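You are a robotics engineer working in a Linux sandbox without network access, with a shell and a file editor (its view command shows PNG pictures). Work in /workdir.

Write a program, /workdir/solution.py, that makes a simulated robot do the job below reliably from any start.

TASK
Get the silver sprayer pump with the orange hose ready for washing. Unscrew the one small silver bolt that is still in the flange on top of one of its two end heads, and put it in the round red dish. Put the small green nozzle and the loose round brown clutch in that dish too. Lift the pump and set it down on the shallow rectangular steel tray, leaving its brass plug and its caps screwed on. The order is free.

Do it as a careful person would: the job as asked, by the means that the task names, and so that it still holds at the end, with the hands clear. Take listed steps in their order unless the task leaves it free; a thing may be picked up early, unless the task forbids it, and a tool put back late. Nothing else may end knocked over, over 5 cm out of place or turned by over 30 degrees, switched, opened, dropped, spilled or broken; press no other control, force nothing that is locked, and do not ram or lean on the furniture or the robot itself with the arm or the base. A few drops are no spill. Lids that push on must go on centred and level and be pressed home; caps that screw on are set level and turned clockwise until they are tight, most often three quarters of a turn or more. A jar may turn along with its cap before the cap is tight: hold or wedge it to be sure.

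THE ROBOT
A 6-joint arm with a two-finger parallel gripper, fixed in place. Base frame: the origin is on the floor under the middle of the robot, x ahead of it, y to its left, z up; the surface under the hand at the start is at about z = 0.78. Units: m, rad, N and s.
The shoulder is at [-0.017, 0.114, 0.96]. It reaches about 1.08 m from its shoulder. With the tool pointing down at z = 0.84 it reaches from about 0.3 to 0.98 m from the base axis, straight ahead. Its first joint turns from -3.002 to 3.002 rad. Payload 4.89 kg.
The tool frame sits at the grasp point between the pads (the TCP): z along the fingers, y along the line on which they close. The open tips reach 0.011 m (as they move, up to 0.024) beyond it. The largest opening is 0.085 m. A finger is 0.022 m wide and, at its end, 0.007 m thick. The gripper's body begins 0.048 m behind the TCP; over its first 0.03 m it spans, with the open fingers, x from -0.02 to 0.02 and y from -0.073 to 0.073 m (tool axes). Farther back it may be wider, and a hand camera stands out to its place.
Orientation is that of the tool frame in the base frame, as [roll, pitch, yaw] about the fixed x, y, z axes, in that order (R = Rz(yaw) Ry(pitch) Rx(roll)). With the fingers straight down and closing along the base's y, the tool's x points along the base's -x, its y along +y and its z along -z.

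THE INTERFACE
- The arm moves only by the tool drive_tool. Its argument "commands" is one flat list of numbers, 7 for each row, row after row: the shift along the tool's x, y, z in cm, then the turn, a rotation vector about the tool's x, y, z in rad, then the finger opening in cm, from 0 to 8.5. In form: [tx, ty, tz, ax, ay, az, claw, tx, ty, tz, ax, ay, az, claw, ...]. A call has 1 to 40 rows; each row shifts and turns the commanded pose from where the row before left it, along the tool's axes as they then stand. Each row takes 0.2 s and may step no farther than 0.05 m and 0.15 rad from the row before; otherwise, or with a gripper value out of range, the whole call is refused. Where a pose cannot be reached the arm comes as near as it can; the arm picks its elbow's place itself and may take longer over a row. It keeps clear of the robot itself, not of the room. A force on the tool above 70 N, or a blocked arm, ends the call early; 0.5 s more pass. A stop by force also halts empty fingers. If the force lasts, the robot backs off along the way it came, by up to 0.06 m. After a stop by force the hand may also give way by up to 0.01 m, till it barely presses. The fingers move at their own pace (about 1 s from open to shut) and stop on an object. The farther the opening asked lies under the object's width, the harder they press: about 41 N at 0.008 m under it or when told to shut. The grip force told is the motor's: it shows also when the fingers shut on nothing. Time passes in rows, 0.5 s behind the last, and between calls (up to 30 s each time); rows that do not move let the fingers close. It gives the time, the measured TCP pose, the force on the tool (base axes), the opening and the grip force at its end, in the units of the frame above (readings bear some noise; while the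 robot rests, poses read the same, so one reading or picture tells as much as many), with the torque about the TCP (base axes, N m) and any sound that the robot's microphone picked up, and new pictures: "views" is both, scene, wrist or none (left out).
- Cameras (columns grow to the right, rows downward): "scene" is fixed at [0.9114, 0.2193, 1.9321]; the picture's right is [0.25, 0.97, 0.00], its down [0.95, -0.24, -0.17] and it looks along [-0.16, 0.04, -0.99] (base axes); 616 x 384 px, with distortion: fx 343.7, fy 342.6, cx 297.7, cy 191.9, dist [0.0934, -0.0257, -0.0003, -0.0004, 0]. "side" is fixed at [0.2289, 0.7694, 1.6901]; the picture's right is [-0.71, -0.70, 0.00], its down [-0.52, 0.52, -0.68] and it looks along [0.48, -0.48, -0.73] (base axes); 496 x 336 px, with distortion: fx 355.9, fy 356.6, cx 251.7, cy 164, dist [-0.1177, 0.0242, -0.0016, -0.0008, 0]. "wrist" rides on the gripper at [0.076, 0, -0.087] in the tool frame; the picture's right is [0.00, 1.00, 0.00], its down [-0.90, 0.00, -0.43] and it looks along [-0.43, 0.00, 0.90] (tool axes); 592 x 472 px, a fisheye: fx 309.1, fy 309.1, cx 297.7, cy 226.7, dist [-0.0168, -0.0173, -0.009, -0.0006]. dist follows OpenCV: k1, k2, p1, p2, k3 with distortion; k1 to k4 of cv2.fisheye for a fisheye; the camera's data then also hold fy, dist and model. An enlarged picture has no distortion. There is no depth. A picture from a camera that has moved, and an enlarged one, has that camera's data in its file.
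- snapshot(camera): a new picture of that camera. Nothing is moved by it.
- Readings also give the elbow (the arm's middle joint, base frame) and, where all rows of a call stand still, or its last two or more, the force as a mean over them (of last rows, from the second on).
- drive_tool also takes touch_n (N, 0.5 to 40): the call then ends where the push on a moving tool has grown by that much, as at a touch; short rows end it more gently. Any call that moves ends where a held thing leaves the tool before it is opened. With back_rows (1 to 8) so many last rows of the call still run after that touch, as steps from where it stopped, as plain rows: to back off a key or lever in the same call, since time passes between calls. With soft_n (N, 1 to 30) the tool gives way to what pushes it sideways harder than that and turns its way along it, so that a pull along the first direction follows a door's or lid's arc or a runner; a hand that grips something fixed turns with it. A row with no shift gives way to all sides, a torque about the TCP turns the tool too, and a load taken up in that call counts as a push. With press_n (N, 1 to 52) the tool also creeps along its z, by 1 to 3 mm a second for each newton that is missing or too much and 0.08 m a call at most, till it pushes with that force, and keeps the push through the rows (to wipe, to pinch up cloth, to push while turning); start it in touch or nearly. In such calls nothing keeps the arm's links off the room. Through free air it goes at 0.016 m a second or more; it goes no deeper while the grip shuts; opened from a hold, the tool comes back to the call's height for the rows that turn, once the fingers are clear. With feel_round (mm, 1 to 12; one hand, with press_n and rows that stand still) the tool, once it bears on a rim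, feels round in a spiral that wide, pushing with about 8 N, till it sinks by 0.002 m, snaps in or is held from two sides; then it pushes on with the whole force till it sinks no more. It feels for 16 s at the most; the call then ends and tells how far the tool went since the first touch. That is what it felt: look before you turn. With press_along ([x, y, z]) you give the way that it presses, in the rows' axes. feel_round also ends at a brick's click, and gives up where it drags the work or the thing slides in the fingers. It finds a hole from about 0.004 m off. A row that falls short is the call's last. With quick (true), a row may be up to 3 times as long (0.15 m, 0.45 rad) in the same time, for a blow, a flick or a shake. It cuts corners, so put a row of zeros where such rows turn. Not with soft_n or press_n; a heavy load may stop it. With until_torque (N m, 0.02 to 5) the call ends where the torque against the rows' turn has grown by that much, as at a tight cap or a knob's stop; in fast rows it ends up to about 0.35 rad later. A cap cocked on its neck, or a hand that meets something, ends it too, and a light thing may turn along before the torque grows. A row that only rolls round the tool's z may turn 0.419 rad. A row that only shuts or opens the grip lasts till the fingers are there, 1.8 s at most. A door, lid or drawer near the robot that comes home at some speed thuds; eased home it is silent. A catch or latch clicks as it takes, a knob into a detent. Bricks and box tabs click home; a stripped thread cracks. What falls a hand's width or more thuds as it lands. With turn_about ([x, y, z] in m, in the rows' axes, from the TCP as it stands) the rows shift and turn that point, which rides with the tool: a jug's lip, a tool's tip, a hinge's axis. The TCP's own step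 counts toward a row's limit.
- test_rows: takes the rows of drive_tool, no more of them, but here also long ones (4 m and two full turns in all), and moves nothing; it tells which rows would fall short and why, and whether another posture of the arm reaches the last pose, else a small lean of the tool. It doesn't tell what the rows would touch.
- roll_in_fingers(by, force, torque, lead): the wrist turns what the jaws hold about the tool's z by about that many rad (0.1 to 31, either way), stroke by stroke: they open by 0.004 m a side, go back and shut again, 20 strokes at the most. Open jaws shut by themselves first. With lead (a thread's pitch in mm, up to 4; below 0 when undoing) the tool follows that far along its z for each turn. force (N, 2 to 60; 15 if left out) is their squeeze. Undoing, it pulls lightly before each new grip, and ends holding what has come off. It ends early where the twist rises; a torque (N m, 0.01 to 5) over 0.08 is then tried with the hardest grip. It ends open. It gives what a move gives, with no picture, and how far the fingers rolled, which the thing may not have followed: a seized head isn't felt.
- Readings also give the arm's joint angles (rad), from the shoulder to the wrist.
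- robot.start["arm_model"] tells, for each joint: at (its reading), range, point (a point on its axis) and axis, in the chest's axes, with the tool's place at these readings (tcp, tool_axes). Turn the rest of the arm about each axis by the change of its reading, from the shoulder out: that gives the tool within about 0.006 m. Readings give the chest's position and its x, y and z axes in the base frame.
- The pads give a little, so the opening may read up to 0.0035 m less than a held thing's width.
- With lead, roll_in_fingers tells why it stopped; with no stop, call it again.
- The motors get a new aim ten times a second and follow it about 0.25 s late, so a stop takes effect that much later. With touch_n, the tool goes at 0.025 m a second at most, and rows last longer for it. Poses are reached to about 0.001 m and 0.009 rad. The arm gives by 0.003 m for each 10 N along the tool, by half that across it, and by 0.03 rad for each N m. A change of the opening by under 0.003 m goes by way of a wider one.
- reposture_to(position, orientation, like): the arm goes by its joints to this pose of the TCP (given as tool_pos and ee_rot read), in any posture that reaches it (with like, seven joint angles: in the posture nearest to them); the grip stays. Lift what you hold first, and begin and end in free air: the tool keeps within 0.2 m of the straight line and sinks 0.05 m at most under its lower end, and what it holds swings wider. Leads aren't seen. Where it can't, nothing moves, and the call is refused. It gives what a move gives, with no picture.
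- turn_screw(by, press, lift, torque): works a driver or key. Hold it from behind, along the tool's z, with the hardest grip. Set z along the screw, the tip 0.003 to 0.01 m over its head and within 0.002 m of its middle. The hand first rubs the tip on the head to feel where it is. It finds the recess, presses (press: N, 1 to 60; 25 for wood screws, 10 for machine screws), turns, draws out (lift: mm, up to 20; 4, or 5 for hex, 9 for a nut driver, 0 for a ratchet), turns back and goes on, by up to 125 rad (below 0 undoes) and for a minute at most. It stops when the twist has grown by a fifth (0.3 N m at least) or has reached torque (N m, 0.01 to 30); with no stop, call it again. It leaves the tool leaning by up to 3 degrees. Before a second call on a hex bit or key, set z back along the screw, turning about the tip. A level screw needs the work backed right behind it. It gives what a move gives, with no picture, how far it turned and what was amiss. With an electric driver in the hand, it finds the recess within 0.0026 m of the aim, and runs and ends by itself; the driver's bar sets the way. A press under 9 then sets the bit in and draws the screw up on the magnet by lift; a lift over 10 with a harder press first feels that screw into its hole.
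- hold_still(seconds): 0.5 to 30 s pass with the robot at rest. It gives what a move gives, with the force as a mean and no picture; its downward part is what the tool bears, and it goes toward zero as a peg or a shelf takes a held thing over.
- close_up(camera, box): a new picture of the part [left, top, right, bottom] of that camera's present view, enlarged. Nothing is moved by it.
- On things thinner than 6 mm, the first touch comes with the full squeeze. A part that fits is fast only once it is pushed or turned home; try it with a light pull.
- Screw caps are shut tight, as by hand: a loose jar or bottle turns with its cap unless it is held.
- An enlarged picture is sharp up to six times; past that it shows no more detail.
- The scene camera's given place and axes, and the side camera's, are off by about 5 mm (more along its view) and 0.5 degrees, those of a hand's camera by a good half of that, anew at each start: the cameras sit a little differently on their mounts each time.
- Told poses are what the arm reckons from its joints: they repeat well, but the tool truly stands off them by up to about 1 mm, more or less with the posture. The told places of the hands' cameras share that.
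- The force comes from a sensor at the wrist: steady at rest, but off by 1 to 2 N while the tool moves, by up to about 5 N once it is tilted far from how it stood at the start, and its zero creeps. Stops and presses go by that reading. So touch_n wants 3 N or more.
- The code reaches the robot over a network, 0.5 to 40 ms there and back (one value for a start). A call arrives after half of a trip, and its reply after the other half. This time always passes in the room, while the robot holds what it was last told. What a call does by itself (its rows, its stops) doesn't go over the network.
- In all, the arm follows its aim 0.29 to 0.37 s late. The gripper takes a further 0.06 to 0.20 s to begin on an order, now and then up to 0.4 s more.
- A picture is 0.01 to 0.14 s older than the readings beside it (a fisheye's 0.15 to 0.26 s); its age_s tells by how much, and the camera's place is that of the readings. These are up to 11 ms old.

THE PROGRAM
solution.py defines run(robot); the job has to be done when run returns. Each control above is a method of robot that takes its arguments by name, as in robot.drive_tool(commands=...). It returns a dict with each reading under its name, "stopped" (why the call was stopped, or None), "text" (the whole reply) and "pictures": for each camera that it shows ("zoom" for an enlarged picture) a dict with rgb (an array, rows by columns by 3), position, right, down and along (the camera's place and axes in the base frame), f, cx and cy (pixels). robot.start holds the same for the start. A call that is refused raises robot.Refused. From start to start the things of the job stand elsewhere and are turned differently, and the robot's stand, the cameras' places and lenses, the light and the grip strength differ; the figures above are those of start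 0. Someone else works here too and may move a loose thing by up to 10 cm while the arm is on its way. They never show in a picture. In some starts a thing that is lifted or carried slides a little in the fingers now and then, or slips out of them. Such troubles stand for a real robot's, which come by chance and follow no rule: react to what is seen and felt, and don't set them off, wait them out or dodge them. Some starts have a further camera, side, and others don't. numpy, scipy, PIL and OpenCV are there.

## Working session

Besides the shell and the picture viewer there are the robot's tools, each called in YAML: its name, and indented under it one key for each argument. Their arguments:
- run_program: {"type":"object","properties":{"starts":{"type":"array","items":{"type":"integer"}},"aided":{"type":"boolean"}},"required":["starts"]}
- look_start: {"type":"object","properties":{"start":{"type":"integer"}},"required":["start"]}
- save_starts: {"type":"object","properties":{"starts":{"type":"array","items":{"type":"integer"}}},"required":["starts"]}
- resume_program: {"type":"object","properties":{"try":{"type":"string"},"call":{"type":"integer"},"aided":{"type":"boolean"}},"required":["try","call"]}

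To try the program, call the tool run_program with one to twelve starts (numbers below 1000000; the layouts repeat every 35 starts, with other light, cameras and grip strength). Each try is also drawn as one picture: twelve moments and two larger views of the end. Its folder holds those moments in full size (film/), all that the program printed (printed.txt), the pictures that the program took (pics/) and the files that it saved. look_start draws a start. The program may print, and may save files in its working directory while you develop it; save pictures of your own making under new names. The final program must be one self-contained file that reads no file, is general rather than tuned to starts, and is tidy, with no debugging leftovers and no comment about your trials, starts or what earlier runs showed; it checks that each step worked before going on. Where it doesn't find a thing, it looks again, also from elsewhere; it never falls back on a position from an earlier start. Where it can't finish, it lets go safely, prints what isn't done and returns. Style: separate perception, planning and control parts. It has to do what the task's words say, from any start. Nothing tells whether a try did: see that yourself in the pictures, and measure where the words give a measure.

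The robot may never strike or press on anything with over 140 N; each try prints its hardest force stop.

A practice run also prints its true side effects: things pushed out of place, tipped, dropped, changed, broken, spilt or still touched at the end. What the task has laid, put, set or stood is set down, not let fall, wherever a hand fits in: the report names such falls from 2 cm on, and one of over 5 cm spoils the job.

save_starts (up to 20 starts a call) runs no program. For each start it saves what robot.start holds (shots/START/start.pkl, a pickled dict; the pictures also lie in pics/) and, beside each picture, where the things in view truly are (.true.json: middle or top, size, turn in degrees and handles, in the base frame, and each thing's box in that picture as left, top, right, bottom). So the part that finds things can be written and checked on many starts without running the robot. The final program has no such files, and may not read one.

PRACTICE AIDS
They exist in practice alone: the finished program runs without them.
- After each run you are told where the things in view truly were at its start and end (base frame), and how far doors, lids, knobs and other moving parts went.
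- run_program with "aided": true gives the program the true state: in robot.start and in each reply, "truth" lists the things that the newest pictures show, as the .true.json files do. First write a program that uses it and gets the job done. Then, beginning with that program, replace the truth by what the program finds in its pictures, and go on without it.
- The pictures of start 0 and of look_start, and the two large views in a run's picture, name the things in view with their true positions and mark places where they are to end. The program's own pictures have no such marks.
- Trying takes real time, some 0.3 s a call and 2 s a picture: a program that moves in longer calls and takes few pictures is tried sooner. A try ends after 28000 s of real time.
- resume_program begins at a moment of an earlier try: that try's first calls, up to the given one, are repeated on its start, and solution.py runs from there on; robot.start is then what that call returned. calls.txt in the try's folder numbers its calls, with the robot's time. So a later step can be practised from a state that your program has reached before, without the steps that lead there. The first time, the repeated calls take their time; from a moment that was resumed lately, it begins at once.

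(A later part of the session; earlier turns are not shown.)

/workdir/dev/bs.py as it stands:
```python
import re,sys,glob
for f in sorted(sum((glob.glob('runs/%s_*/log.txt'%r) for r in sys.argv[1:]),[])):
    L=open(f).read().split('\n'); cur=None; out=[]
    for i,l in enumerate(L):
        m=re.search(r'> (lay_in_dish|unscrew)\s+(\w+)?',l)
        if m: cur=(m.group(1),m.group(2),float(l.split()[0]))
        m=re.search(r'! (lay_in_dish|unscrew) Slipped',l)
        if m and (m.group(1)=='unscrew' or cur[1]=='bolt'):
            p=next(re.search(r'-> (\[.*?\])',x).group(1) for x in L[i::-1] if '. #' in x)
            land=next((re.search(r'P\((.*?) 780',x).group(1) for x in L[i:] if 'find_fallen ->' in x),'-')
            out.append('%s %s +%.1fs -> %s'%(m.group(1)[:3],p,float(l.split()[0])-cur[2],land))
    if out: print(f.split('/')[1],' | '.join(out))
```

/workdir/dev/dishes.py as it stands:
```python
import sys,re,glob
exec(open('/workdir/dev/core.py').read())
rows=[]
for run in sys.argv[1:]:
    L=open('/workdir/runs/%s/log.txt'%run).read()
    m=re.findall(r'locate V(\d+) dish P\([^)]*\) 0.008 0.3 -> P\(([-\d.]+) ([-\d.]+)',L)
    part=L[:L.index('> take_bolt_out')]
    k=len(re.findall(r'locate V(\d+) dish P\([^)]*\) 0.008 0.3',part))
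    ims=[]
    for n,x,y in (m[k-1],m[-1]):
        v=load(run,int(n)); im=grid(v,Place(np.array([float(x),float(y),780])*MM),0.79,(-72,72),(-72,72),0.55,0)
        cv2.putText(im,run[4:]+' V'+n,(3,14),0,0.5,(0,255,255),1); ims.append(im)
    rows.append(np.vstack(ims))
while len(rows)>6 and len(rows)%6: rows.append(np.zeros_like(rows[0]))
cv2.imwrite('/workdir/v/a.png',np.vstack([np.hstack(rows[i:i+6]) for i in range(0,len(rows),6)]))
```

run_program:
  starts: [91,92,93,94,95,96,97,98,99,100,101,102]

```text
start 91: the program ran to its end; ended at 1075 s after 502 calls; force stops 0; side effects: none; picture: runs/053_start91/film.png
truly, at the start (base frame, m): green nozzle middle [0.644, 0.36, 0.784], turned -158.0 degrees; red tank lid middle [1.001, -0.016, 0.794], turned 4.0 degrees; sprayer pump middle [0.77, 0.475, 0.825], turned -82.0 degrees; steel parts tray middle [0.45, 0.23, 0.791], turned -90.0 degrees; loose clutch middle [0.646, 0.32, 0.785], turned -90.0 degrees; short T-spanner middle [0.544, 0.51, 0.786], turned 18.0 degrees; clutch drum middle [0.693, 0.464, 0.825], turned to 0.0 degrees (shut 0.0, open 360.0); small screwdriver middle [0.595, 0.049, 0.786], turned 162.0 degrees; clutch rotor middle [0.425, 0.675, 0.84], turned to -0.0 degrees (shut 0.0, open 360.0)
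truly, at the end (base frame, m): green nozzle middle [0.963, 0.006, 0.788], turned 148.0 degrees; red tank lid middle [1.001, -0.016, 0.794], turned 4.0 degrees; right head's rear bolt hole middle [0.571, 0.288, 0.85], turned 0.0 degrees; sprayer pump middle [0.45, 0.23, 0.827], turned 0.0 degrees; steel parts tray middle [0.452, 0.229, 0.791], turned -92.0 degrees; loose clutch middle [1.001, -0.01, 0.795], turned -85.0 degrees; drain plug middle [0.45, 0.284, 0.866], turned 0.0 degrees; clutch drum middle [0.45, 0.153, 0.829], turned to 0.3 degrees (shut 0.0, open 360.0); grease cup middle [0.356, 0.222, 0.836], turned -180.0 degrees; grease cup middle [0.544, 0.223, 0.835], turned -180.0 degrees; oil cap middle [0.45, 0.318, 0.829], turned 0.0 degrees; small screwdriver middle [0.595, 0.049, 0.786], turned 162.0 degrees; 4.5 mm T-handle hex key middle [0.666, -0.032, 0.785], turned -80.0 degrees; blue rag middle [0.72, 0.067, 0.793]; long T-spanner middle [0.702, -0.014, 0.796], turned 16.0 degrees; 10 mm spanner middle [0.73, 0.333, 0.783], turned -92.0 degrees
truly, parts that move: clutch drum turns from 0 (shut) to 360 (open) degrees: 0 at the start, 0 to 0.5 on the way, 0.3 at the end; clutch rotor turns from 0 (shut) to 360 (open) degrees: -0 at the start, -0 to -0 on the way, 0 at the end; primer bulb slides from 0 (shut) to 6 (open) mm: -0 at the start, -0 to -0 on the way, -0 at the end; clutch rotor turns from 0 (shut) to 360 (open) degrees: 0 at the start, 0 to 0 on the way, 0 at the end; choke lever turns from 0 (shut) to 60 (open) degrees: -0 at the start, -0 to -0 on the way, -0 at the end; clutch rotor turns from 0 (shut) to 360 (open) degrees: -0 at the start, -0 to -0 on the way, -0 at the end; clutch rotor turns from 0 (shut) to 360 (open) degrees: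 -0 at the start, -0 to -0 on the way, -0 at the end
While trying to set the pump in the tray: what the fingers held has slipped out.
While trying to unscrew the bolt and put it in the dish: what the fingers held has slipped out.
While trying to unscrew the bolt and put it in the dish: what the fingers held has slipped out.

start 92: the program ran to its end; ended at 627 s after 267 calls; force stops 0; side effects: none; picture: runs/053_start92/film.png
truly, at the start (base frame, m): green nozzle middle [0.644, 0.36, 0.784], turned -158.0 degrees; red tank lid middle [1.047, 0.022, 0.794], turned -121.0 degrees; sprayer pump middle [0.77, 0.475, 0.825], turned -82.0 degrees; steel parts tray middle [0.45, 0.23, 0.791], turned -90.0 degrees; loose clutch middle [0.646, 0.32, 0.785], turned -90.0 degrees; small screwdriver middle [0.595, 0.049, 0.786], turned 162.0 degrees; long T-spanner middle [0.702, -0.014, 0.796], turned 16.0 degrees; 4.5 mm T-handle hex key middle [0.666, -0.032, 0.785], turned -80.0 degrees; green screwdriver middle [0.755, -0.314, 0.941], turned -58.0 degrees; 3 mm T-handle hex key middle [0.714, -0.048, 0.787], turned -117.0 degrees; blue rag middle [0.72, 0.067, 0.793]; 24 mm spanner middle [0.48, -0.372, 0.787], turned -88.0 degrees; cleaning brush middle [0.806, -0.295, 0.94], turned 122.0 degrees; 19 mm plug spanner middle [0.834, -0.258, 0.945], turned -59.0 degrees; 4 mm T-handle hex key middle [0.794, -0.009, 0.785], turned -86.0 degrees; tool tray middle [0.831, -0.285, 0.942], turned -58.0 degrees
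truly, at the end (base frame, m): green nozzle middle [1.039, 0.072, 0.791], turned 148.0 degrees; red tank lid middle [1.047, 0.022, 0.794], turned -121.0 degrees; right head's rear bolt hole middle [0.57, 0.285, 0.85], turned -1.0 degrees; sprayer pump middle [0.448, 0.229, 0.827], turned -1.0 degrees; steel parts tray middle [0.45, 0.23, 0.791], turned -90.0 degrees; loose clutch middle [1.014, 0.022, 0.8], turned -67.0 degrees; drain plug middle [0.449, 0.283, 0.866], turned -1.0 degrees; clutch drum middle [0.447, 0.152, 0.829], turned to 0.1 degrees (shut 0.0, open 360.0); grease cup middle [0.354, 0.224, 0.835], turned 179.0 degrees; grease cup middle [0.542, 0.221, 0.835], turned 179.0 degrees; oil cap middle [0.449, 0.317, 0.829], turned -1.0 degrees; small screwdriver middle [0.595, 0.049, 0.786], turned 162.0 degrees; 4.5 mm T-handle hex key middle [0.666, -0.032, 0.785], turned -80.0 degrees; blue rag middle [0.72, 0.067, 0.793]; long T-spanner middle [0.702, -0.014, 0.796], turned 16.0 degrees; 10 mm spanner middle [0.729, 0.332, 0.783], turned -92.0 degrees
truly, parts that move: clutch drum turns from 0 (shut) to 360 (open) degrees: 0 at the start, 0 to 0.1 on the way, 0.1 at the end; clutch rotor turns from 0 (shut) to 360 (open) degrees: 0 at the start, 0 to 0 on the way, 0 at the end; primer bulb slides from 0 (shut) to 6 (open) mm: -0 at the start, -0 to -0 on the way, -0 at the end; choke lever turns from 0 (shut) to 60 (open) degrees: 0 at the start, 0 to 0 on the way, -0 at the end

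start 93: the program ran to its end; ended at 866 s after 387 calls; force stops 0; side effects: none; picture: runs/053_start93/film.png
truly, at the start (base frame, m): green nozzle middle [0.644, 0.41, 0.784], turned -158.0 degrees; red tank lid middle [0.965, 0.075, 0.794], turned -92.0 degrees; sprayer pump middle [0.77, 0.525, 0.825], turned -82.0 degrees; steel parts tray middle [0.45, 0.28, 0.791], turned -90.0 degrees; loose clutch middle [0.646, 0.37, 0.785], turned -90.0 degrees; small screwdriver middle [0.595, 0.099, 0.786], turned 162.0 degrees; 4.5 mm T-handle hex key middle [0.666, 0.018, 0.785], turned -80.0 degrees; long T-spanner middle [0.702, 0.036, 0.796], turned 16.0 degrees; blue rag middle [0.72, 0.117, 0.793]; 3 mm T-handle hex key middle [0.714, 0.002, 0.787], turned -117.0 degrees; 4 mm T-handle hex key middle [0.794, 0.041, 0.785], turned -86.0 degrees; steel pin middle [0.8, 0.084, 0.789], turned -172.0 degrees; green screwdriver middle [0.755, -0.264, 0.941], turned -58.0 degrees; 3 mm T-handle hex key middle [0.822, 0.02, 0.787], turned -98.0 degrees; cleaning brush middle [0.806, -0.245, 0.94], turned 122.0 degrees; yellow screwdriver middle [0.888, -0.19, 0.943], turned -59.0 degrees
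truly, at the end (base frame, m): green nozzle middle [0.998, 0.047, 0.788], turned 140.0 degrees; red tank lid middle [0.965, 0.075, 0.794], turned -92.0 degrees; right head's rear bolt hole middle [0.57, 0.337, 0.851], turned -1.0 degrees; sprayer pump middle [0.448, 0.281, 0.827], turned -1.0 degrees; steel parts tray middle [0.449, 0.279, 0.791], turned -90.0 degrees; loose clutch middle [0.964, 0.075, 0.797], turned -178.0 degrees; drain plug middle [0.449, 0.335, 0.866], turned -1.0 degrees; clutch drum middle [0.447, 0.203, 0.829], turned to -0.1 degrees (shut 0.0, open 360.0); grease cup middle [0.354, 0.274, 0.835], turned 179.0 degrees; grease cup middle [0.542, 0.272, 0.835], turned 179.0 degrees; oil cap middle [0.449, 0.368, 0.829], turned -1.0 degrees; small screwdriver middle [0.595, 0.099, 0.786], turned 162.0 degrees; 4.5 mm T-handle hex key middle [0.666, 0.018, 0.785], turned -80.0 degrees; blue rag middle [0.72, 0.117, 0.793]; long T-spanner middle [0.702, 0.036, 0.796], turned 16.0 degrees; 10 mm spanner middle [0.727, 0.383, 0.783], turned -92.0 degrees
truly, parts that move: clutch drum turns from 0 (shut) to 360 (open) degrees: 0 at the start, -0.2 to 0 on the way, -0.1 at the end; clutch rotor turns from 0 (shut) to 360 (open) degrees: 0 at the start, 0 to 0 on the way, 0 at the end; primer bulb slides from 0 (shut) to 6 (open) mm: -0 at the start, -0 to -0 on the way, -0 at the end; choke lever turns from 0 (shut) to 60 (open) degrees: 0 at the start, 0 to 0 on the way, 0 at the end
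While trying to unscrew the bolt and put it in the dish: what the fingers held has slipped out.

start 94: the program ran to its end; ended at 709 s after 337 calls; force stops 0; side effects: none; picture: runs/053_start94/film.png
truly, at the start (base frame, m): green nozzle middle [0.644, 0.36, 0.784], turned -158.0 degrees; red tank lid middle [1.038, 0.021, 0.794], turned -33.0 degrees; sprayer pump middle [0.769, 0.475, 0.825], turned -82.0 degrees; steel parts tray middle [0.45, 0.23, 0.791], turned -90.0 degrees; loose clutch middle [0.646, 0.321, 0.785], turned -90.0 degrees; long T-spanner middle [0.702, -0.014, 0.796], turned 16.0 degrees; small screwdriver middle [0.595, 0.049, 0.786], turned 162.0 degrees; 4.5 mm T-handle hex key middle [0.666, -0.032, 0.785], turned -80.0 degrees; green screwdriver middle [0.755, -0.314, 0.941], turned -58.0 degrees; 3 mm T-handle hex key middle [0.714, -0.048, 0.787], turned -117.0 degrees; blue rag middle [0.72, 0.067, 0.793]; cleaning brush middle [0.806, -0.294, 0.94], turned 122.0 degrees; 19 mm plug spanner middle [0.834, -0.258, 0.945], turned -59.0 degrees; yellow screwdriver middle [0.888, -0.24, 0.943], turned -59.0 degrees; teal screwdriver middle [0.906, -0.227, 0.943], turned -57.0 degrees; tool tray middle [0.831, -0.285, 0.942], turned -58.0 degrees
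truly, at the end (base frame, m): green nozzle middle [1.01, -0.013, 0.788], turned 144.0 degrees; red tank lid middle [1.038, 0.021, 0.794], turned -33.0 degrees; right head's rear bolt hole middle [0.57, 0.289, 0.85], turned 0.0 degrees; sprayer pump middle [0.448, 0.232, 0.827], turned 0.0 degrees; steel parts tray middle [0.449, 0.229, 0.791], turned -90.0 degrees; loose clutch middle [1.023, 0.034, 0.796], turned -148.0 degrees; drain plug middle [0.449, 0.286, 0.866], turned 0.0 degrees; clutch drum middle [0.448, 0.155, 0.829], turned to 0.0 degrees (shut 0.0, open 360.0); grease cup middle [0.354, 0.225, 0.835], turned 180.0 degrees; grease cup middle [0.542, 0.224, 0.835], turned 180.0 degrees; oil cap middle [0.449, 0.319, 0.829], turned 0.0 degrees; small screwdriver middle [0.595, 0.049, 0.786], turned 162.0 degrees; 4.5 mm T-handle hex key middle [0.666, -0.032, 0.785], turned -80.0 degrees; blue rag middle [0.72, 0.067, 0.793]; long T-spanner middle [0.702, -0.014, 0.796], turned 16.0 degrees; 10 mm spanner middle [0.73, 0.334, 0.783], turned -93.0 degrees
truly, parts that move: clutch drum turns from 0 (shut) to 360 (open) degrees: 0 at the start, 0 to 0.2 on the way, 0 at the end; clutch rotor turns from 0 (shut) to 360 (open) degrees: 0 at the start, 0 to 0 on the way, 0 at the end; primer bulb slides from 0 (shut) to 6 (open) mm: -0 at the start, -0 to -0 on the way, -0 at the end

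start 95: the program ran to its end; ended at 801 s after 380 calls; force stops 1, the hardest at 70 N; side effects: none; picture: runs/053_start95/film.png
truly, at the start (base frame, m): green nozzle middle [0.644, 0.31, 0.784], turned -158.0 degrees; red tank lid middle [0.996, -0.032, 0.794], turned 123.0 degrees; sprayer pump middle [0.77, 0.425, 0.825], turned -82.0 degrees; steel parts tray middle [0.45, 0.18, 0.791], turned -90.0 degrees; loose clutch middle [0.646, 0.27, 0.785], turned -90.0 degrees; green screwdriver middle [0.755, -0.364, 0.941], turned -58.0 degrees; cleaning brush middle [0.806, -0.345, 0.94], turned 122.0 degrees; 19 mm plug spanner middle [0.834, -0.308, 0.945], turned -59.0 degrees; tool tray middle [0.831, -0.335, 0.942], turned -58.0 degrees; yellow screwdriver middle [0.888, -0.29, 0.943], turned -59.0 degrees; long T-spanner middle [0.702, -0.064, 0.796], turned 16.0 degrees; teal screwdriver middle [0.906, -0.277, 0.943], turned -57.0 degrees; 4.5 mm T-handle hex key middle [0.666, -0.082, 0.785], turned -80.0 degrees; 12 mm spanner middle [0.868, -0.303, 0.938], turned -58.0 degrees; small screwdriver middle [0.595, -0.001, 0.786], turned 162.0 degrees; 3 mm T-handle hex key middle [0.714, -0.098, 0.787], turned -117.0 degrees
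truly, at the end (base frame, m): green nozzle middle [0.949, -0.033, 0.788], turned 154.0 degrees; red tank lid middle [0.996, -0.032, 0.794], turned 123.0 degrees; right head's rear bolt hole middle [0.57, 0.241, 0.851], turned 0.0 degrees; sprayer pump middle [0.449, 0.184, 0.826], turned 0.0 degrees; steel parts tray middle [0.45, 0.18, 0.791], turned -90.0 degrees; loose clutch middle [0.991, -0.032, 0.796], turned 175.0 degrees; drain plug middle [0.449, 0.238, 0.866], turned 0.0 degrees; clutch drum middle [0.449, 0.107, 0.826], turned to -0.0 degrees (shut 0.0, open 360.0); grease cup middle [0.355, 0.177, 0.834], turned 180.0 degrees; grease cup middle [0.543, 0.176, 0.834], turned 180.0 degrees; oil cap middle [0.45, 0.272, 0.83], turned 0.0 degrees; small screwdriver middle [0.595, -0.001, 0.786], turned 162.0 degrees; 4.5 mm T-handle hex key middle [0.666, -0.082, 0.785], turned -80.0 degrees; blue rag middle [0.72, 0.017, 0.793]; 10 mm spanner middle [0.728, 0.282, 0.783], turned -92.0 degrees; long T-spanner middle [0.702, -0.064, 0.796], turned 16.0 degrees
truly, parts that move: clutch drum turns from 0 (shut) to 360 (open) degrees: 0 at the start, 0 to 0 on the way, -0 at the end; clutch rotor turns from 0 (shut) to 360 (open) degrees: 0 at the start, 0 to 0 on the way, 0 at the end; primer bulb slides from 0 (shut) to 6 (open) mm: -0 at the start, -0 to -0 on the way, -0 at the end; clutch rotor turns from 0 (shut) to 360 (open) degrees: 0 at the start, 0 to 0 on the way, 0 at the end; choke lever turns from 0 (shut) to 60 (open) degrees: -0 at the start, -0 to -0 on the way, -0 at the end; clutch rotor turns from 0 (shut) to 360 (open) degrees: -0 at the start, -0 to -0 on the way, -0 at the end
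While trying to unscrew the bolt and put it in the dish: what the fingers held has slipped out.

start 96: the program ran to its end; ended at 628 s after 270 calls; force stops 0; side effects: none; picture: runs/053_start96/film.png
truly, at the start (base frame, m): green nozzle middle [0.644, 0.36, 0.784], turned -158.0 degrees; red tank lid middle [0.981, 0.02, 0.794], turned -65.0 degrees; sprayer pump middle [0.77, 0.475, 0.825], turned -82.0 degrees; steel parts tray middle [0.45, 0.23, 0.791], turned -90.0 degrees; loose clutch middle [0.646, 0.32, 0.785], turned -90.0 degrees; small screwdriver middle [0.595, 0.049, 0.786], turned 162.0 degrees; 4.5 mm T-handle hex key middle [0.666, -0.032, 0.785], turned -80.0 degrees; blue rag middle [0.72, 0.067, 0.793]; long T-spanner middle [0.702, -0.014, 0.796], turned 16.0 degrees; 3 mm T-handle hex key middle [0.714, -0.048, 0.787], turned -117.0 degrees; 4 mm T-handle hex key middle [0.794, -0.009, 0.785], turned -86.0 degrees; steel pin middle [0.8, 0.034, 0.789], turned -172.0 degrees; 10 mm spanner middle [0.729, 0.332, 0.783], turned -92.0 degrees
truly, at the end (base frame, m): green nozzle middle [1.006, -0.015, 0.788], turned 140.0 degrees; red tank lid middle [0.981, 0.02, 0.794], turned -65.0 degrees; right head's rear bolt hole middle [0.57, 0.286, 0.85], turned -1.0 degrees; sprayer pump middle [0.448, 0.231, 0.827], turned -1.0 degrees; steel parts tray middle [0.45, 0.23, 0.791], turned -90.0 degrees; loose clutch middle [0.982, 0.024, 0.797], turned -168.0 degrees; drain plug middle [0.449, 0.285, 0.866], turned -1.0 degrees; clutch drum middle [0.446, 0.154, 0.829], turned to 0.0 degrees (shut 0.0, open 360.0); grease cup middle [0.354, 0.225, 0.835], turned 179.0 degrees; grease cup middle [0.542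, 0.222, 0.835], turned 179.0 degrees; oil cap middle [0.45, 0.319, 0.829], turned -1.0 degrees; small screwdriver middle [0.595, 0.049, 0.786], turned 162.0 degrees; 4.5 mm T-handle hex key middle [0.666, -0.032, 0.785], turned -80.0 degrees; blue rag middle [0.72, 0.067, 0.793]; long T-spanner middle [0.702, -0.014, 0.796], turned 16.0 degrees; 10 mm spanner middle [0.729, 0.332, 0.783], turned -92.0 degrees
truly, parts that move: clutch drum turns from 0 (shut) to 360 (open) degrees: 0 at the start, 0 to 0.2 on the way, 0 at the end; clutch rotor turns from 0 (shut) to 360 (open) degrees: 0 at the start, 0 to 0 on the way, 0 at the end; primer bulb slides from 0 (shut) to 6 (open) mm: -0 at the start, -0 to -0 on the way, -0 at the end; choke lever turns from 0 (shut) to 60 (open) degrees: 0 at the start, 0 to 0 on the way, 0 at the end

start 97: the program ran to its end; ended at 784 s after 355 calls; force stops 0; side effects: none; picture: runs/053_start97/film.png
truly, at the start (base frame, m): green nozzle middle [0.644, 0.36, 0.784], turned -158.0 degrees; red tank lid middle [0.999, 0.022, 0.794], turned 47.0 degrees; sprayer pump middle [0.77, 0.475, 0.825], turned -82.0 degrees; steel parts tray middle [0.45, 0.23, 0.791], turned -90.0 degrees; loose clutch middle [0.646, 0.32, 0.785], turned -90.0 degrees; clutch drum middle [0.693, 0.464, 0.825], turned to 0.0 degrees (shut 0.0, open 360.0); short T-spanner middle [0.544, 0.51, 0.786], turned 18.0 degrees; grease cup middle [0.775, 0.381, 0.833], turned 98.0 degrees; 10 mm spanner middle [0.729, 0.332, 0.783], turned -92.0 degrees; head bolt middle [0.843, 0.363, 0.853], turned -82.0 degrees; drain plug middle [0.822, 0.482, 0.865], turned -82.0 degrees; clutch rotor middle [0.661, 0.635, 0.846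], turned to 0.0 degrees (shut 0.0, open 360.0); grease cup middle [0.749, 0.567, 0.833], turned 98.0 degrees
truly, at the end (base frame, m): green nozzle middle [0.995, 0.064, 0.788], turned 145.0 degrees; red tank lid middle [0.999, 0.022, 0.794], turned 47.0 degrees; right head's rear bolt hole middle [0.57, 0.287, 0.85], turned 0.0 degrees; sprayer pump middle [0.449, 0.23, 0.827], turned 0.0 degrees; steel parts tray middle [0.45, 0.23, 0.791], turned -90.0 degrees; loose clutch middle [0.988, 0.015, 0.797], turned -169.0 degrees; drain plug middle [0.449, 0.284, 0.866], turned 0.0 degrees; clutch drum middle [0.448, 0.153, 0.829], turned to 0.1 degrees (shut 0.0, open 360.0); grease cup middle [0.355, 0.223, 0.835], turned 180.0 degrees; grease cup middle [0.543, 0.222, 0.835], turned 180.0 degrees; oil cap middle [0.449, 0.318, 0.829], turned 0.0 degrees; small screwdriver middle [0.595, 0.049, 0.786], turned 162.0 degrees; 4.5 mm T-handle hex key middle [0.666, -0.032, 0.785], turned -80.0 degrees; blue rag middle [0.72, 0.067, 0.793]; long T-spanner middle [0.702, -0.014, 0.796], turned 16.0 degrees; 10 mm spanner middle [0.725, 0.332, 0.783], turned -91.0 degrees
truly, parts that move: clutch drum turns from 0 (shut) to 360 (open) degrees: 0 at the start, 0 to 0.2 on the way, 0.1 at the end; clutch rotor turns from 0 (shut) to 360 (open) degrees: 0 at the start, 0 to 0 on the way, 0 at the end; primer bulb slides from 0 (shut) to 6 (open) mm: -0 at the start, -0 to -0 on the way, -0 at the end; clutch rotor turns from 0 (shut) to 360 (open) degrees: 0 at the start, 0 to 0 on the way, 0 at the end; choke lever turns from 0 (shut) to 60 (open) degrees: -0 at the start, -0 to -0 on the way, -0 at the end; clutch rotor turns from 0 (shut) to 360 (open) degrees: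 -0 at the start, -0 to -0 on the way, -0 at the end; clutch rotor turns from 0 (shut) to 360 (open) degrees: -0 at the start, -0 to -0 on the way, -0 at the end

start 98: the program ran to its end; ended at 611 s after 284 calls; force stops 0; side effects: none; picture: runs/053_start98/film.png
truly, at the start (base frame, m): green nozzle middle [0.644, 0.31, 0.784], turned -158.0 degrees; red tank lid middle [0.856, 0.164, 0.794], turned 1.0 degrees; sprayer pump middle [0.77, 0.425, 0.825], turned -82.0 degrees; steel parts tray middle [0.45, 0.18, 0.791], turned -90.0 degrees; loose clutch middle [0.646, 0.27, 0.785], turned -90.0 degrees; grease cup middle [0.775, 0.331, 0.833], turned 98.0 degrees; 10 mm spanner middle [0.729, 0.282, 0.783], turned -92.0 degrees; head bolt middle [0.843, 0.313, 0.853], turned -82.0 degrees; clutch drum middle [0.693, 0.414, 0.825], turned to 0.0 degrees (shut 0.0, open 360.0); stubby screw middle [0.808, 0.167, 0.789], turned -149.0 degrees; blue rag middle [0.72, 0.017, 0.793]; small screwdriver middle [0.595, -0.001, 0.786], turned 162.0 degrees; head bolt middle [0.817, 0.146, 0.789], turned -16.0 degrees; long socket screw middle [0.827, 0.17, 0.788], turned -121.0 degrees; 14 mm hexagon screw middle [0.83, 0.193, 0.788], turned 44.0 degrees; head bolt middle [0.83, 0.134, 0.789], turned 43.0 degrees
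truly, at the end (base frame, m): green nozzle middle [0.904, 0.165, 0.788], turned 149.0 degrees; red tank lid middle [0.856, 0.164, 0.794], turned 1.0 degrees; right head's rear bolt hole middle [0.571, 0.233, 0.85], turned -1.0 degrees; sprayer pump middle [0.448, 0.179, 0.827], turned -1.0 degrees; steel parts tray middle [0.45, 0.179, 0.791], turned -90.0 degrees; loose clutch middle [0.854, 0.166, 0.796], turned -116.0 degrees; drain plug middle [0.45, 0.233, 0.866], turned -1.0 degrees; clutch drum middle [0.446, 0.102, 0.829], turned to -0.0 degrees (shut 0.0, open 360.0); grease cup middle [0.354, 0.174, 0.835], turned 179.0 degrees; grease cup middle [0.542, 0.169, 0.835], turned 179.0 degrees; oil cap middle [0.45, 0.266, 0.829], turned -1.0 degrees; small screwdriver middle [0.595, -0.001, 0.786], turned 162.0 degrees; 4.5 mm T-handle hex key middle [0.666, -0.082, 0.785], turned -80.0 degrees; blue rag middle [0.72, 0.017, 0.793]; long T-spanner middle [0.702, -0.064, 0.796], turned 16.0 degrees; 10 mm spanner middle [0.729, 0.282, 0.783], turned -92.0 degrees
truly, parts that move: clutch drum turns from 0 (shut) to 360 (open) degrees: 0 at the start, -0.1 to 0.1 on the way, -0 at the end; clutch rotor turns from 0 (shut) to 360 (open) degrees: 0 at the start, 0 to 0 on the way, -0 at the end; primer bulb slides from 0 (shut) to 6 (open) mm: -0 at the start, -0 to -0 on the way, -0 at the end; starter handle slides from 0 (shut) to 450 (open) mm: -0 at the start, -0 to -0 on the way, -0 at the end
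While trying to put the clutch in the dish: the fingers have missed the clutch.

start 99: the program ran to its end; ended at 1257 s after 592 calls; force stops 0; side effects: none; picture: runs/053_start99/film.png
truly, at the start (base frame, m): green nozzle middle [0.644, 0.36, 0.784], turned -158.0 degrees; red tank lid middle [0.992, 0.002, 0.794], turned -105.0 degrees; sprayer pump middle [0.77, 0.475, 0.825], turned -82.0 degrees; steel parts tray middle [0.45, 0.23, 0.791], turned -90.0 degrees; loose clutch middle [0.646, 0.32, 0.785], turned -90.0 degrees; short T-spanner middle [0.544, 0.51, 0.786], turned 18.0 degrees; clutch drum middle [0.693, 0.464, 0.825], turned to 0.0 degrees (shut 0.0, open 360.0); 10 mm spanner middle [0.729, 0.332, 0.783], turned -92.0 degrees; grease cup middle [0.775, 0.381, 0.833], turned 98.0 degrees; small screwdriver middle [0.595, 0.049, 0.786], turned 162.0 degrees; head bolt middle [0.843, 0.363, 0.853], turned -82.0 degrees; blue rag middle [0.72, 0.067, 0.793]; drain plug middle [0.822, 0.482, 0.865], turned -82.0 degrees; clutch rotor middle [0.661, 0.635, 0.846], turned to 0.0 degrees (shut 0.0, open 360.0); grease cup middle [0.749, 0.567, 0.833], turned 98.0 degrees; clutch rotor middle [0.425, 0.675, 0.84], turned to -0.0 degrees (shut 0.0, open 360.0)
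truly, at the end (base frame, m): green nozzle middle [0.947, 0.02, 0.788], turned 118.0 degrees; red tank lid middle [0.992, 0.002, 0.794], turned -105.0 degrees; right head's rear bolt hole middle [0.569, 0.286, 0.85], turned -1.0 degrees; sprayer pump middle [0.447, 0.23, 0.827], turned -1.0 degrees; steel parts tray middle [0.449, 0.23, 0.791], turned -90.0 degrees; loose clutch middle [0.997, -0.002, 0.796], turned -121.0 degrees; drain plug middle [0.448, 0.284, 0.866], turned -1.0 degrees; clutch drum middle [0.446, 0.153, 0.829], turned to 0.1 degrees (shut 0.0, open 360.0); grease cup middle [0.353, 0.224, 0.835], turned 179.0 degrees; grease cup middle [0.541, 0.221, 0.835], turned 179.0 degrees; oil cap middle [0.448, 0.318, 0.829], turned -1.0 degrees; small screwdriver middle [0.595, 0.049, 0.786], turned 162.0 degrees; 4.5 mm T-handle hex key middle [0.666, -0.032, 0.785], turned -80.0 degrees; blue rag middle [0.72, 0.067, 0.793]; long T-spanner middle [0.702, -0.014, 0.796], turned 16.0 degrees; 10 mm spanner middle [0.728, 0.333, 0.783], turned -92.0 degrees
truly, parts that move: clutch drum turns from 0 (shut) to 360 (open) degrees: 0 at the start, 0 to 0.2 on the way, 0.1 at the end; clutch rotor turns from 0 (shut) to 360 (open) degrees: 0 at the start, 0 to 0 on the way, 0 at the end; clutch rotor turns from 0 (shut) to 360 (open) degrees: -0 at the start, -0 to -0 on the way, -0 at the end; clutch rotor turns from 0 (shut) to 360 (open) degrees: 0 at the start, 0 to 0 on the way, 0 at the end; primer bulb slides from 0 (shut) to 6 (open) mm: -0 at the start, -0 to -0 on the way, -0 at the end
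While trying to put the clutch in the dish: what the fingers held has slipped out.
While trying to put the clutch in the dish: the fingers met something beside the clutch.
While trying to set the pump in the tray: what the fingers held has slipped out.
While trying to set the pump in the tray: what the fingers held has slipped out.
While trying to unscrew the bolt and put it in the dish: what the fingers held has slipped out.
While trying to unscrew the bolt and put it in the dish: what the fingers held has slipped out.
While trying to put the spanner back: what the fingers held has slipped out.

start 100: the program ran to its end; ended at 810 s after 380 calls; force stops 0; side effects: none; picture: runs/053_start100/film.png
truly, at the start (base frame, m): green nozzle middle [0.644, 0.41, 0.784], turned -158.0 degrees; red tank lid middle [1.028, 0.061, 0.794], turned -154.0 degrees; sprayer pump middle [0.77, 0.525, 0.825], turned -82.0 degrees; steel parts tray middle [0.45, 0.28, 0.791], turned -90.0 degrees; loose clutch middle [0.646, 0.37, 0.785], turned -90.0 degrees; small screwdriver middle [0.595, 0.099, 0.786], turned 162.0 degrees; blue rag middle [0.72, 0.117, 0.793]; 4.5 mm T-handle hex key middle [0.666, 0.018, 0.785], turned -80.0 degrees; long T-spanner middle [0.702, 0.036, 0.796], turned 16.0 degrees; 3 mm T-handle hex key middle [0.714, 0.002, 0.787], turned -117.0 degrees; 10 mm spanner middle [0.729, 0.382, 0.783], turned -92.0 degrees; grease cup middle [0.775, 0.431, 0.833], turned 98.0 degrees; 4 mm T-handle hex key middle [0.794, 0.041, 0.785], turned -86.0 degrees; steel pin middle [0.8, 0.084, 0.789], turned -172.0 degrees
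truly, at the end (base frame, m): green nozzle middle [1.002, 0.083, 0.789], turned -164.0 degrees; red tank lid middle [1.028, 0.061, 0.794], turned -154.0 degrees; right head's rear bolt hole middle [0.57, 0.337, 0.85], turned -1.0 degrees; sprayer pump middle [0.448, 0.28, 0.827], turned -1.0 degrees; steel parts tray middle [0.449, 0.28, 0.791], turned -90.0 degrees; loose clutch middle [1.021, 0.034, 0.795], turned -104.0 degrees; drain plug middle [0.449, 0.334, 0.866], turned -1.0 degrees; clutch drum middle [0.448, 0.203, 0.829], turned to 0.0 degrees (shut 0.0, open 360.0); grease cup middle [0.354, 0.274, 0.835], turned 179.0 degrees; grease cup middle [0.542, 0.272, 0.835], turned 179.0 degrees; oil cap middle [0.449, 0.368, 0.829], turned -1.0 degrees; small screwdriver middle [0.595, 0.099, 0.786], turned 162.0 degrees; 4.5 mm T-handle hex key middle [0.666, 0.018, 0.785], turned -80.0 degrees; blue rag middle [0.72, 0.117, 0.793]; long T-spanner middle [0.702, 0.036, 0.796], turned 16.0 degrees; 10 mm spanner middle [0.729, 0.382, 0.783], turned -92.0 degrees
truly, parts that move: clutch drum turns from 0 (shut) to 360 (open) degrees: 0 at the start, 0 to 0.2 on the way, 0 at the end; clutch rotor turns from 0 (shut) to 360 (open) degrees: 0 at the start, 0 to 0 on the way, 0 at the end; primer bulb slides from 0 (shut) to 6 (open) mm: -0 at the start, -0 to -0 on the way, -0 at the end; choke lever turns from 0 (shut) to 60 (open) degrees: 0 at the start, 0 to 0 on the way, 0 at the end; clutch rotor turns from 0 (shut) to 360 (open) degrees: -0 at the start, -0 to -0 on the way, -0 at the end; clutch rotor turns from 0 (shut) to 360 (open) degrees: 0 at the start, 0 to 0 on the way, 0 at the end
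While trying to put the clutch in the dish: what the fingers held has slipped out.
While trying to set the pump in the tray: what the fingers held has slipped out.

start 101: the program ran to its end; ended at 1058 s after 510 calls; force stops 0; side effects: none; picture: runs/053_start101/film.png
truly, at the start (base frame, m): green nozzle middle [0.644, 0.36, 0.784], turned -158.0 degrees; red tank lid middle [1.004, 0.019, 0.794], turned 143.0 degrees; sprayer pump middle [0.77, 0.475, 0.825], turned -82.0 degrees; steel parts tray middle [0.45, 0.23, 0.791], turned -90.0 degrees; loose clutch middle [0.646, 0.32, 0.785], turned -90.0 degrees; small screwdriver middle [0.595, 0.049, 0.786], turned 162.0 degrees; long T-spanner middle [0.702, -0.014, 0.796], turned 16.0 degrees; 4.5 mm T-handle hex key middle [0.666, -0.032, 0.785], turned -80.0 degrees; blue rag middle [0.72, 0.067, 0.793]; 3 mm T-handle hex key middle [0.714, -0.048, 0.787], turned -117.0 degrees; green screwdriver middle [0.755, -0.314, 0.941], turned -58.0 degrees; 4 mm T-handle hex key middle [0.794, -0.009, 0.785], turned -86.0 degrees; steel pin middle [0.8, 0.034, 0.789], turned -172.0 degrees; cleaning brush middle [0.806, -0.295, 0.94], turned 122.0 degrees; 3 mm T-handle hex key middle [0.822, -0.03, 0.787], turned -98.0 degrees; yellow screwdriver middle [0.888, -0.24, 0.943], turned -59.0 degrees
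truly, at the end (base frame, m): green nozzle middle [0.963, 0.039, 0.788], turned 141.0 degrees; red tank lid middle [1.004, 0.019, 0.794], turned 143.0 degrees; right head's rear bolt hole middle [0.573, 0.29, 0.851], turned 0.0 degrees; sprayer pump middle [0.452, 0.233, 0.826], turned 0.0 degrees; steel parts tray middle [0.451, 0.23, 0.791], turned -90.0 degrees; loose clutch middle [0.998, 0.015, 0.795], turned -127.0 degrees; drain plug middle [0.452, 0.286, 0.866], turned 0.0 degrees; clutch drum middle [0.452, 0.156, 0.826], turned to 0.0 degrees (shut 0.0, open 360.0); grease cup middle [0.358, 0.226, 0.834], turned 180.0 degrees; grease cup middle [0.546, 0.225, 0.834], turned 180.0 degrees; oil cap middle [0.452, 0.321, 0.83], turned 0.0 degrees; small screwdriver middle [0.595, 0.049, 0.786], turned 162.0 degrees; 4.5 mm T-handle hex key middle [0.666, -0.032, 0.785], turned -80.0 degrees; blue rag middle [0.72, 0.067, 0.793]; long T-spanner middle [0.702, -0.014, 0.796], turned 16.0 degrees; 10 mm spanner middle [0.729, 0.332, 0.783], turned -92.0 degrees
truly, parts that move: clutch drum turns from 0 (shut) to 360 (open) degrees: 0 at the start, 0 to 0 on the way, 0 at the end; clutch rotor turns from 0 (shut) to 360 (open) degrees: 0 at the start, 0 to 0 on the way, 0 at the end; primer bulb slides from 0 (shut) to 6 (open) mm: -0 at the start, -0 to -0 on the way, -0 at the end
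While trying to put the clutch in the dish: what the fingers held has slipped out.
While trying to unscrew the bolt and put it in the dish: what the fingers held has slipped out.
While trying to unscrew the bolt and put it in the dish: what the fingers held has slipped out.

start 102: the program ran to its end; ended at 614 s after 262 calls; force stops 0; side effects: none; picture: runs/053_start102/film.png
truly, at the start (base frame, m): green nozzle middle [0.644, 0.31, 0.784], turned -158.0 degrees; red tank lid middle [0.886, 0.172, 0.794], turned -178.0 degrees; sprayer pump middle [0.77, 0.425, 0.825], turned -82.0 degrees; steel parts tray middle [0.45, 0.18, 0.791], turned -90.0 degrees; loose clutch middle [0.646, 0.27, 0.785], turned -90.0 degrees; long T-spanner middle [0.702, -0.064, 0.796], turned 16.0 degrees; small screwdriver middle [0.595, -0.001, 0.786], turned 162.0 degrees; 4.5 mm T-handle hex key middle [0.666, -0.082, 0.785], turned -80.0 degrees; blue rag middle [0.72, 0.017, 0.793]; 3 mm T-handle hex key middle [0.714, -0.098, 0.787], turned -117.0 degrees; green screwdriver middle [0.755, -0.364, 0.941], turned -58.0 degrees; 4 mm T-handle hex key middle [0.794, -0.059, 0.785], turned -86.0 degrees; steel pin middle [0.8, -0.016, 0.789], turned -172.0 degrees; yellow screwdriver middle [0.888, -0.29, 0.943], turned -59.0 degrees; cleaning brush middle [0.806, -0.345, 0.94], turned 122.0 degrees; 19 mm plug spanner middle [0.834, -0.308, 0.945], turned -59.0 degrees
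truly, at the end (base frame, m): green nozzle middle [0.837, 0.168, 0.788], turned 151.0 degrees; red tank lid middle [0.886, 0.172, 0.794], turned -178.0 degrees; right head's rear bolt hole middle [0.57, 0.238, 0.85], turned 0.0 degrees; sprayer pump middle [0.449, 0.181, 0.827], turned 0.0 degrees; steel parts tray middle [0.45, 0.18, 0.791], turned -90.0 degrees; loose clutch middle [0.887, 0.171, 0.796], turned -75.0 degrees; drain plug middle [0.449, 0.235, 0.866], turned 0.0 degrees; clutch drum middle [0.449, 0.103, 0.829], turned to -0.0 degrees (shut 0.0, open 360.0); grease cup middle [0.355, 0.174, 0.835], turned 180.0 degrees; grease cup middle [0.543, 0.173, 0.835], turned 180.0 degrees; oil cap middle [0.449, 0.268, 0.829], turned 0.0 degrees; small screwdriver middle [0.595, -0.001, 0.786], turned 162.0 degrees; 4.5 mm T-handle hex key middle [0.666, -0.082, 0.785], turned -80.0 degrees; blue rag middle [0.72, 0.017, 0.793]; long T-spanner middle [0.702, -0.064, 0.796], turned 16.0 degrees; 10 mm spanner middle [0.729, 0.282, 0.783], turned -92.0 degrees
truly, parts that move: clutch drum turns from 0 (shut) to 360 (open) degrees: 0 at the start, 0 to 0 on the way, -0 at the end; clutch rotor turns from 0 (shut) to 360 (open) degrees: 0 at the start, 0 to 0 on the way, -0 at the end; primer bulb slides from 0 (shut) to 6 (open) mm: -0 at the start, -0 to -0 on the way, -0 at the end
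```

```bash
cd /workdir && python3 dev/dishes.py $(ls runs | grep 053_) && python3 dev/bs.py 053
```

```text
053_start91 lay [988.6  34.6 861.2] +12.0s -> -
```

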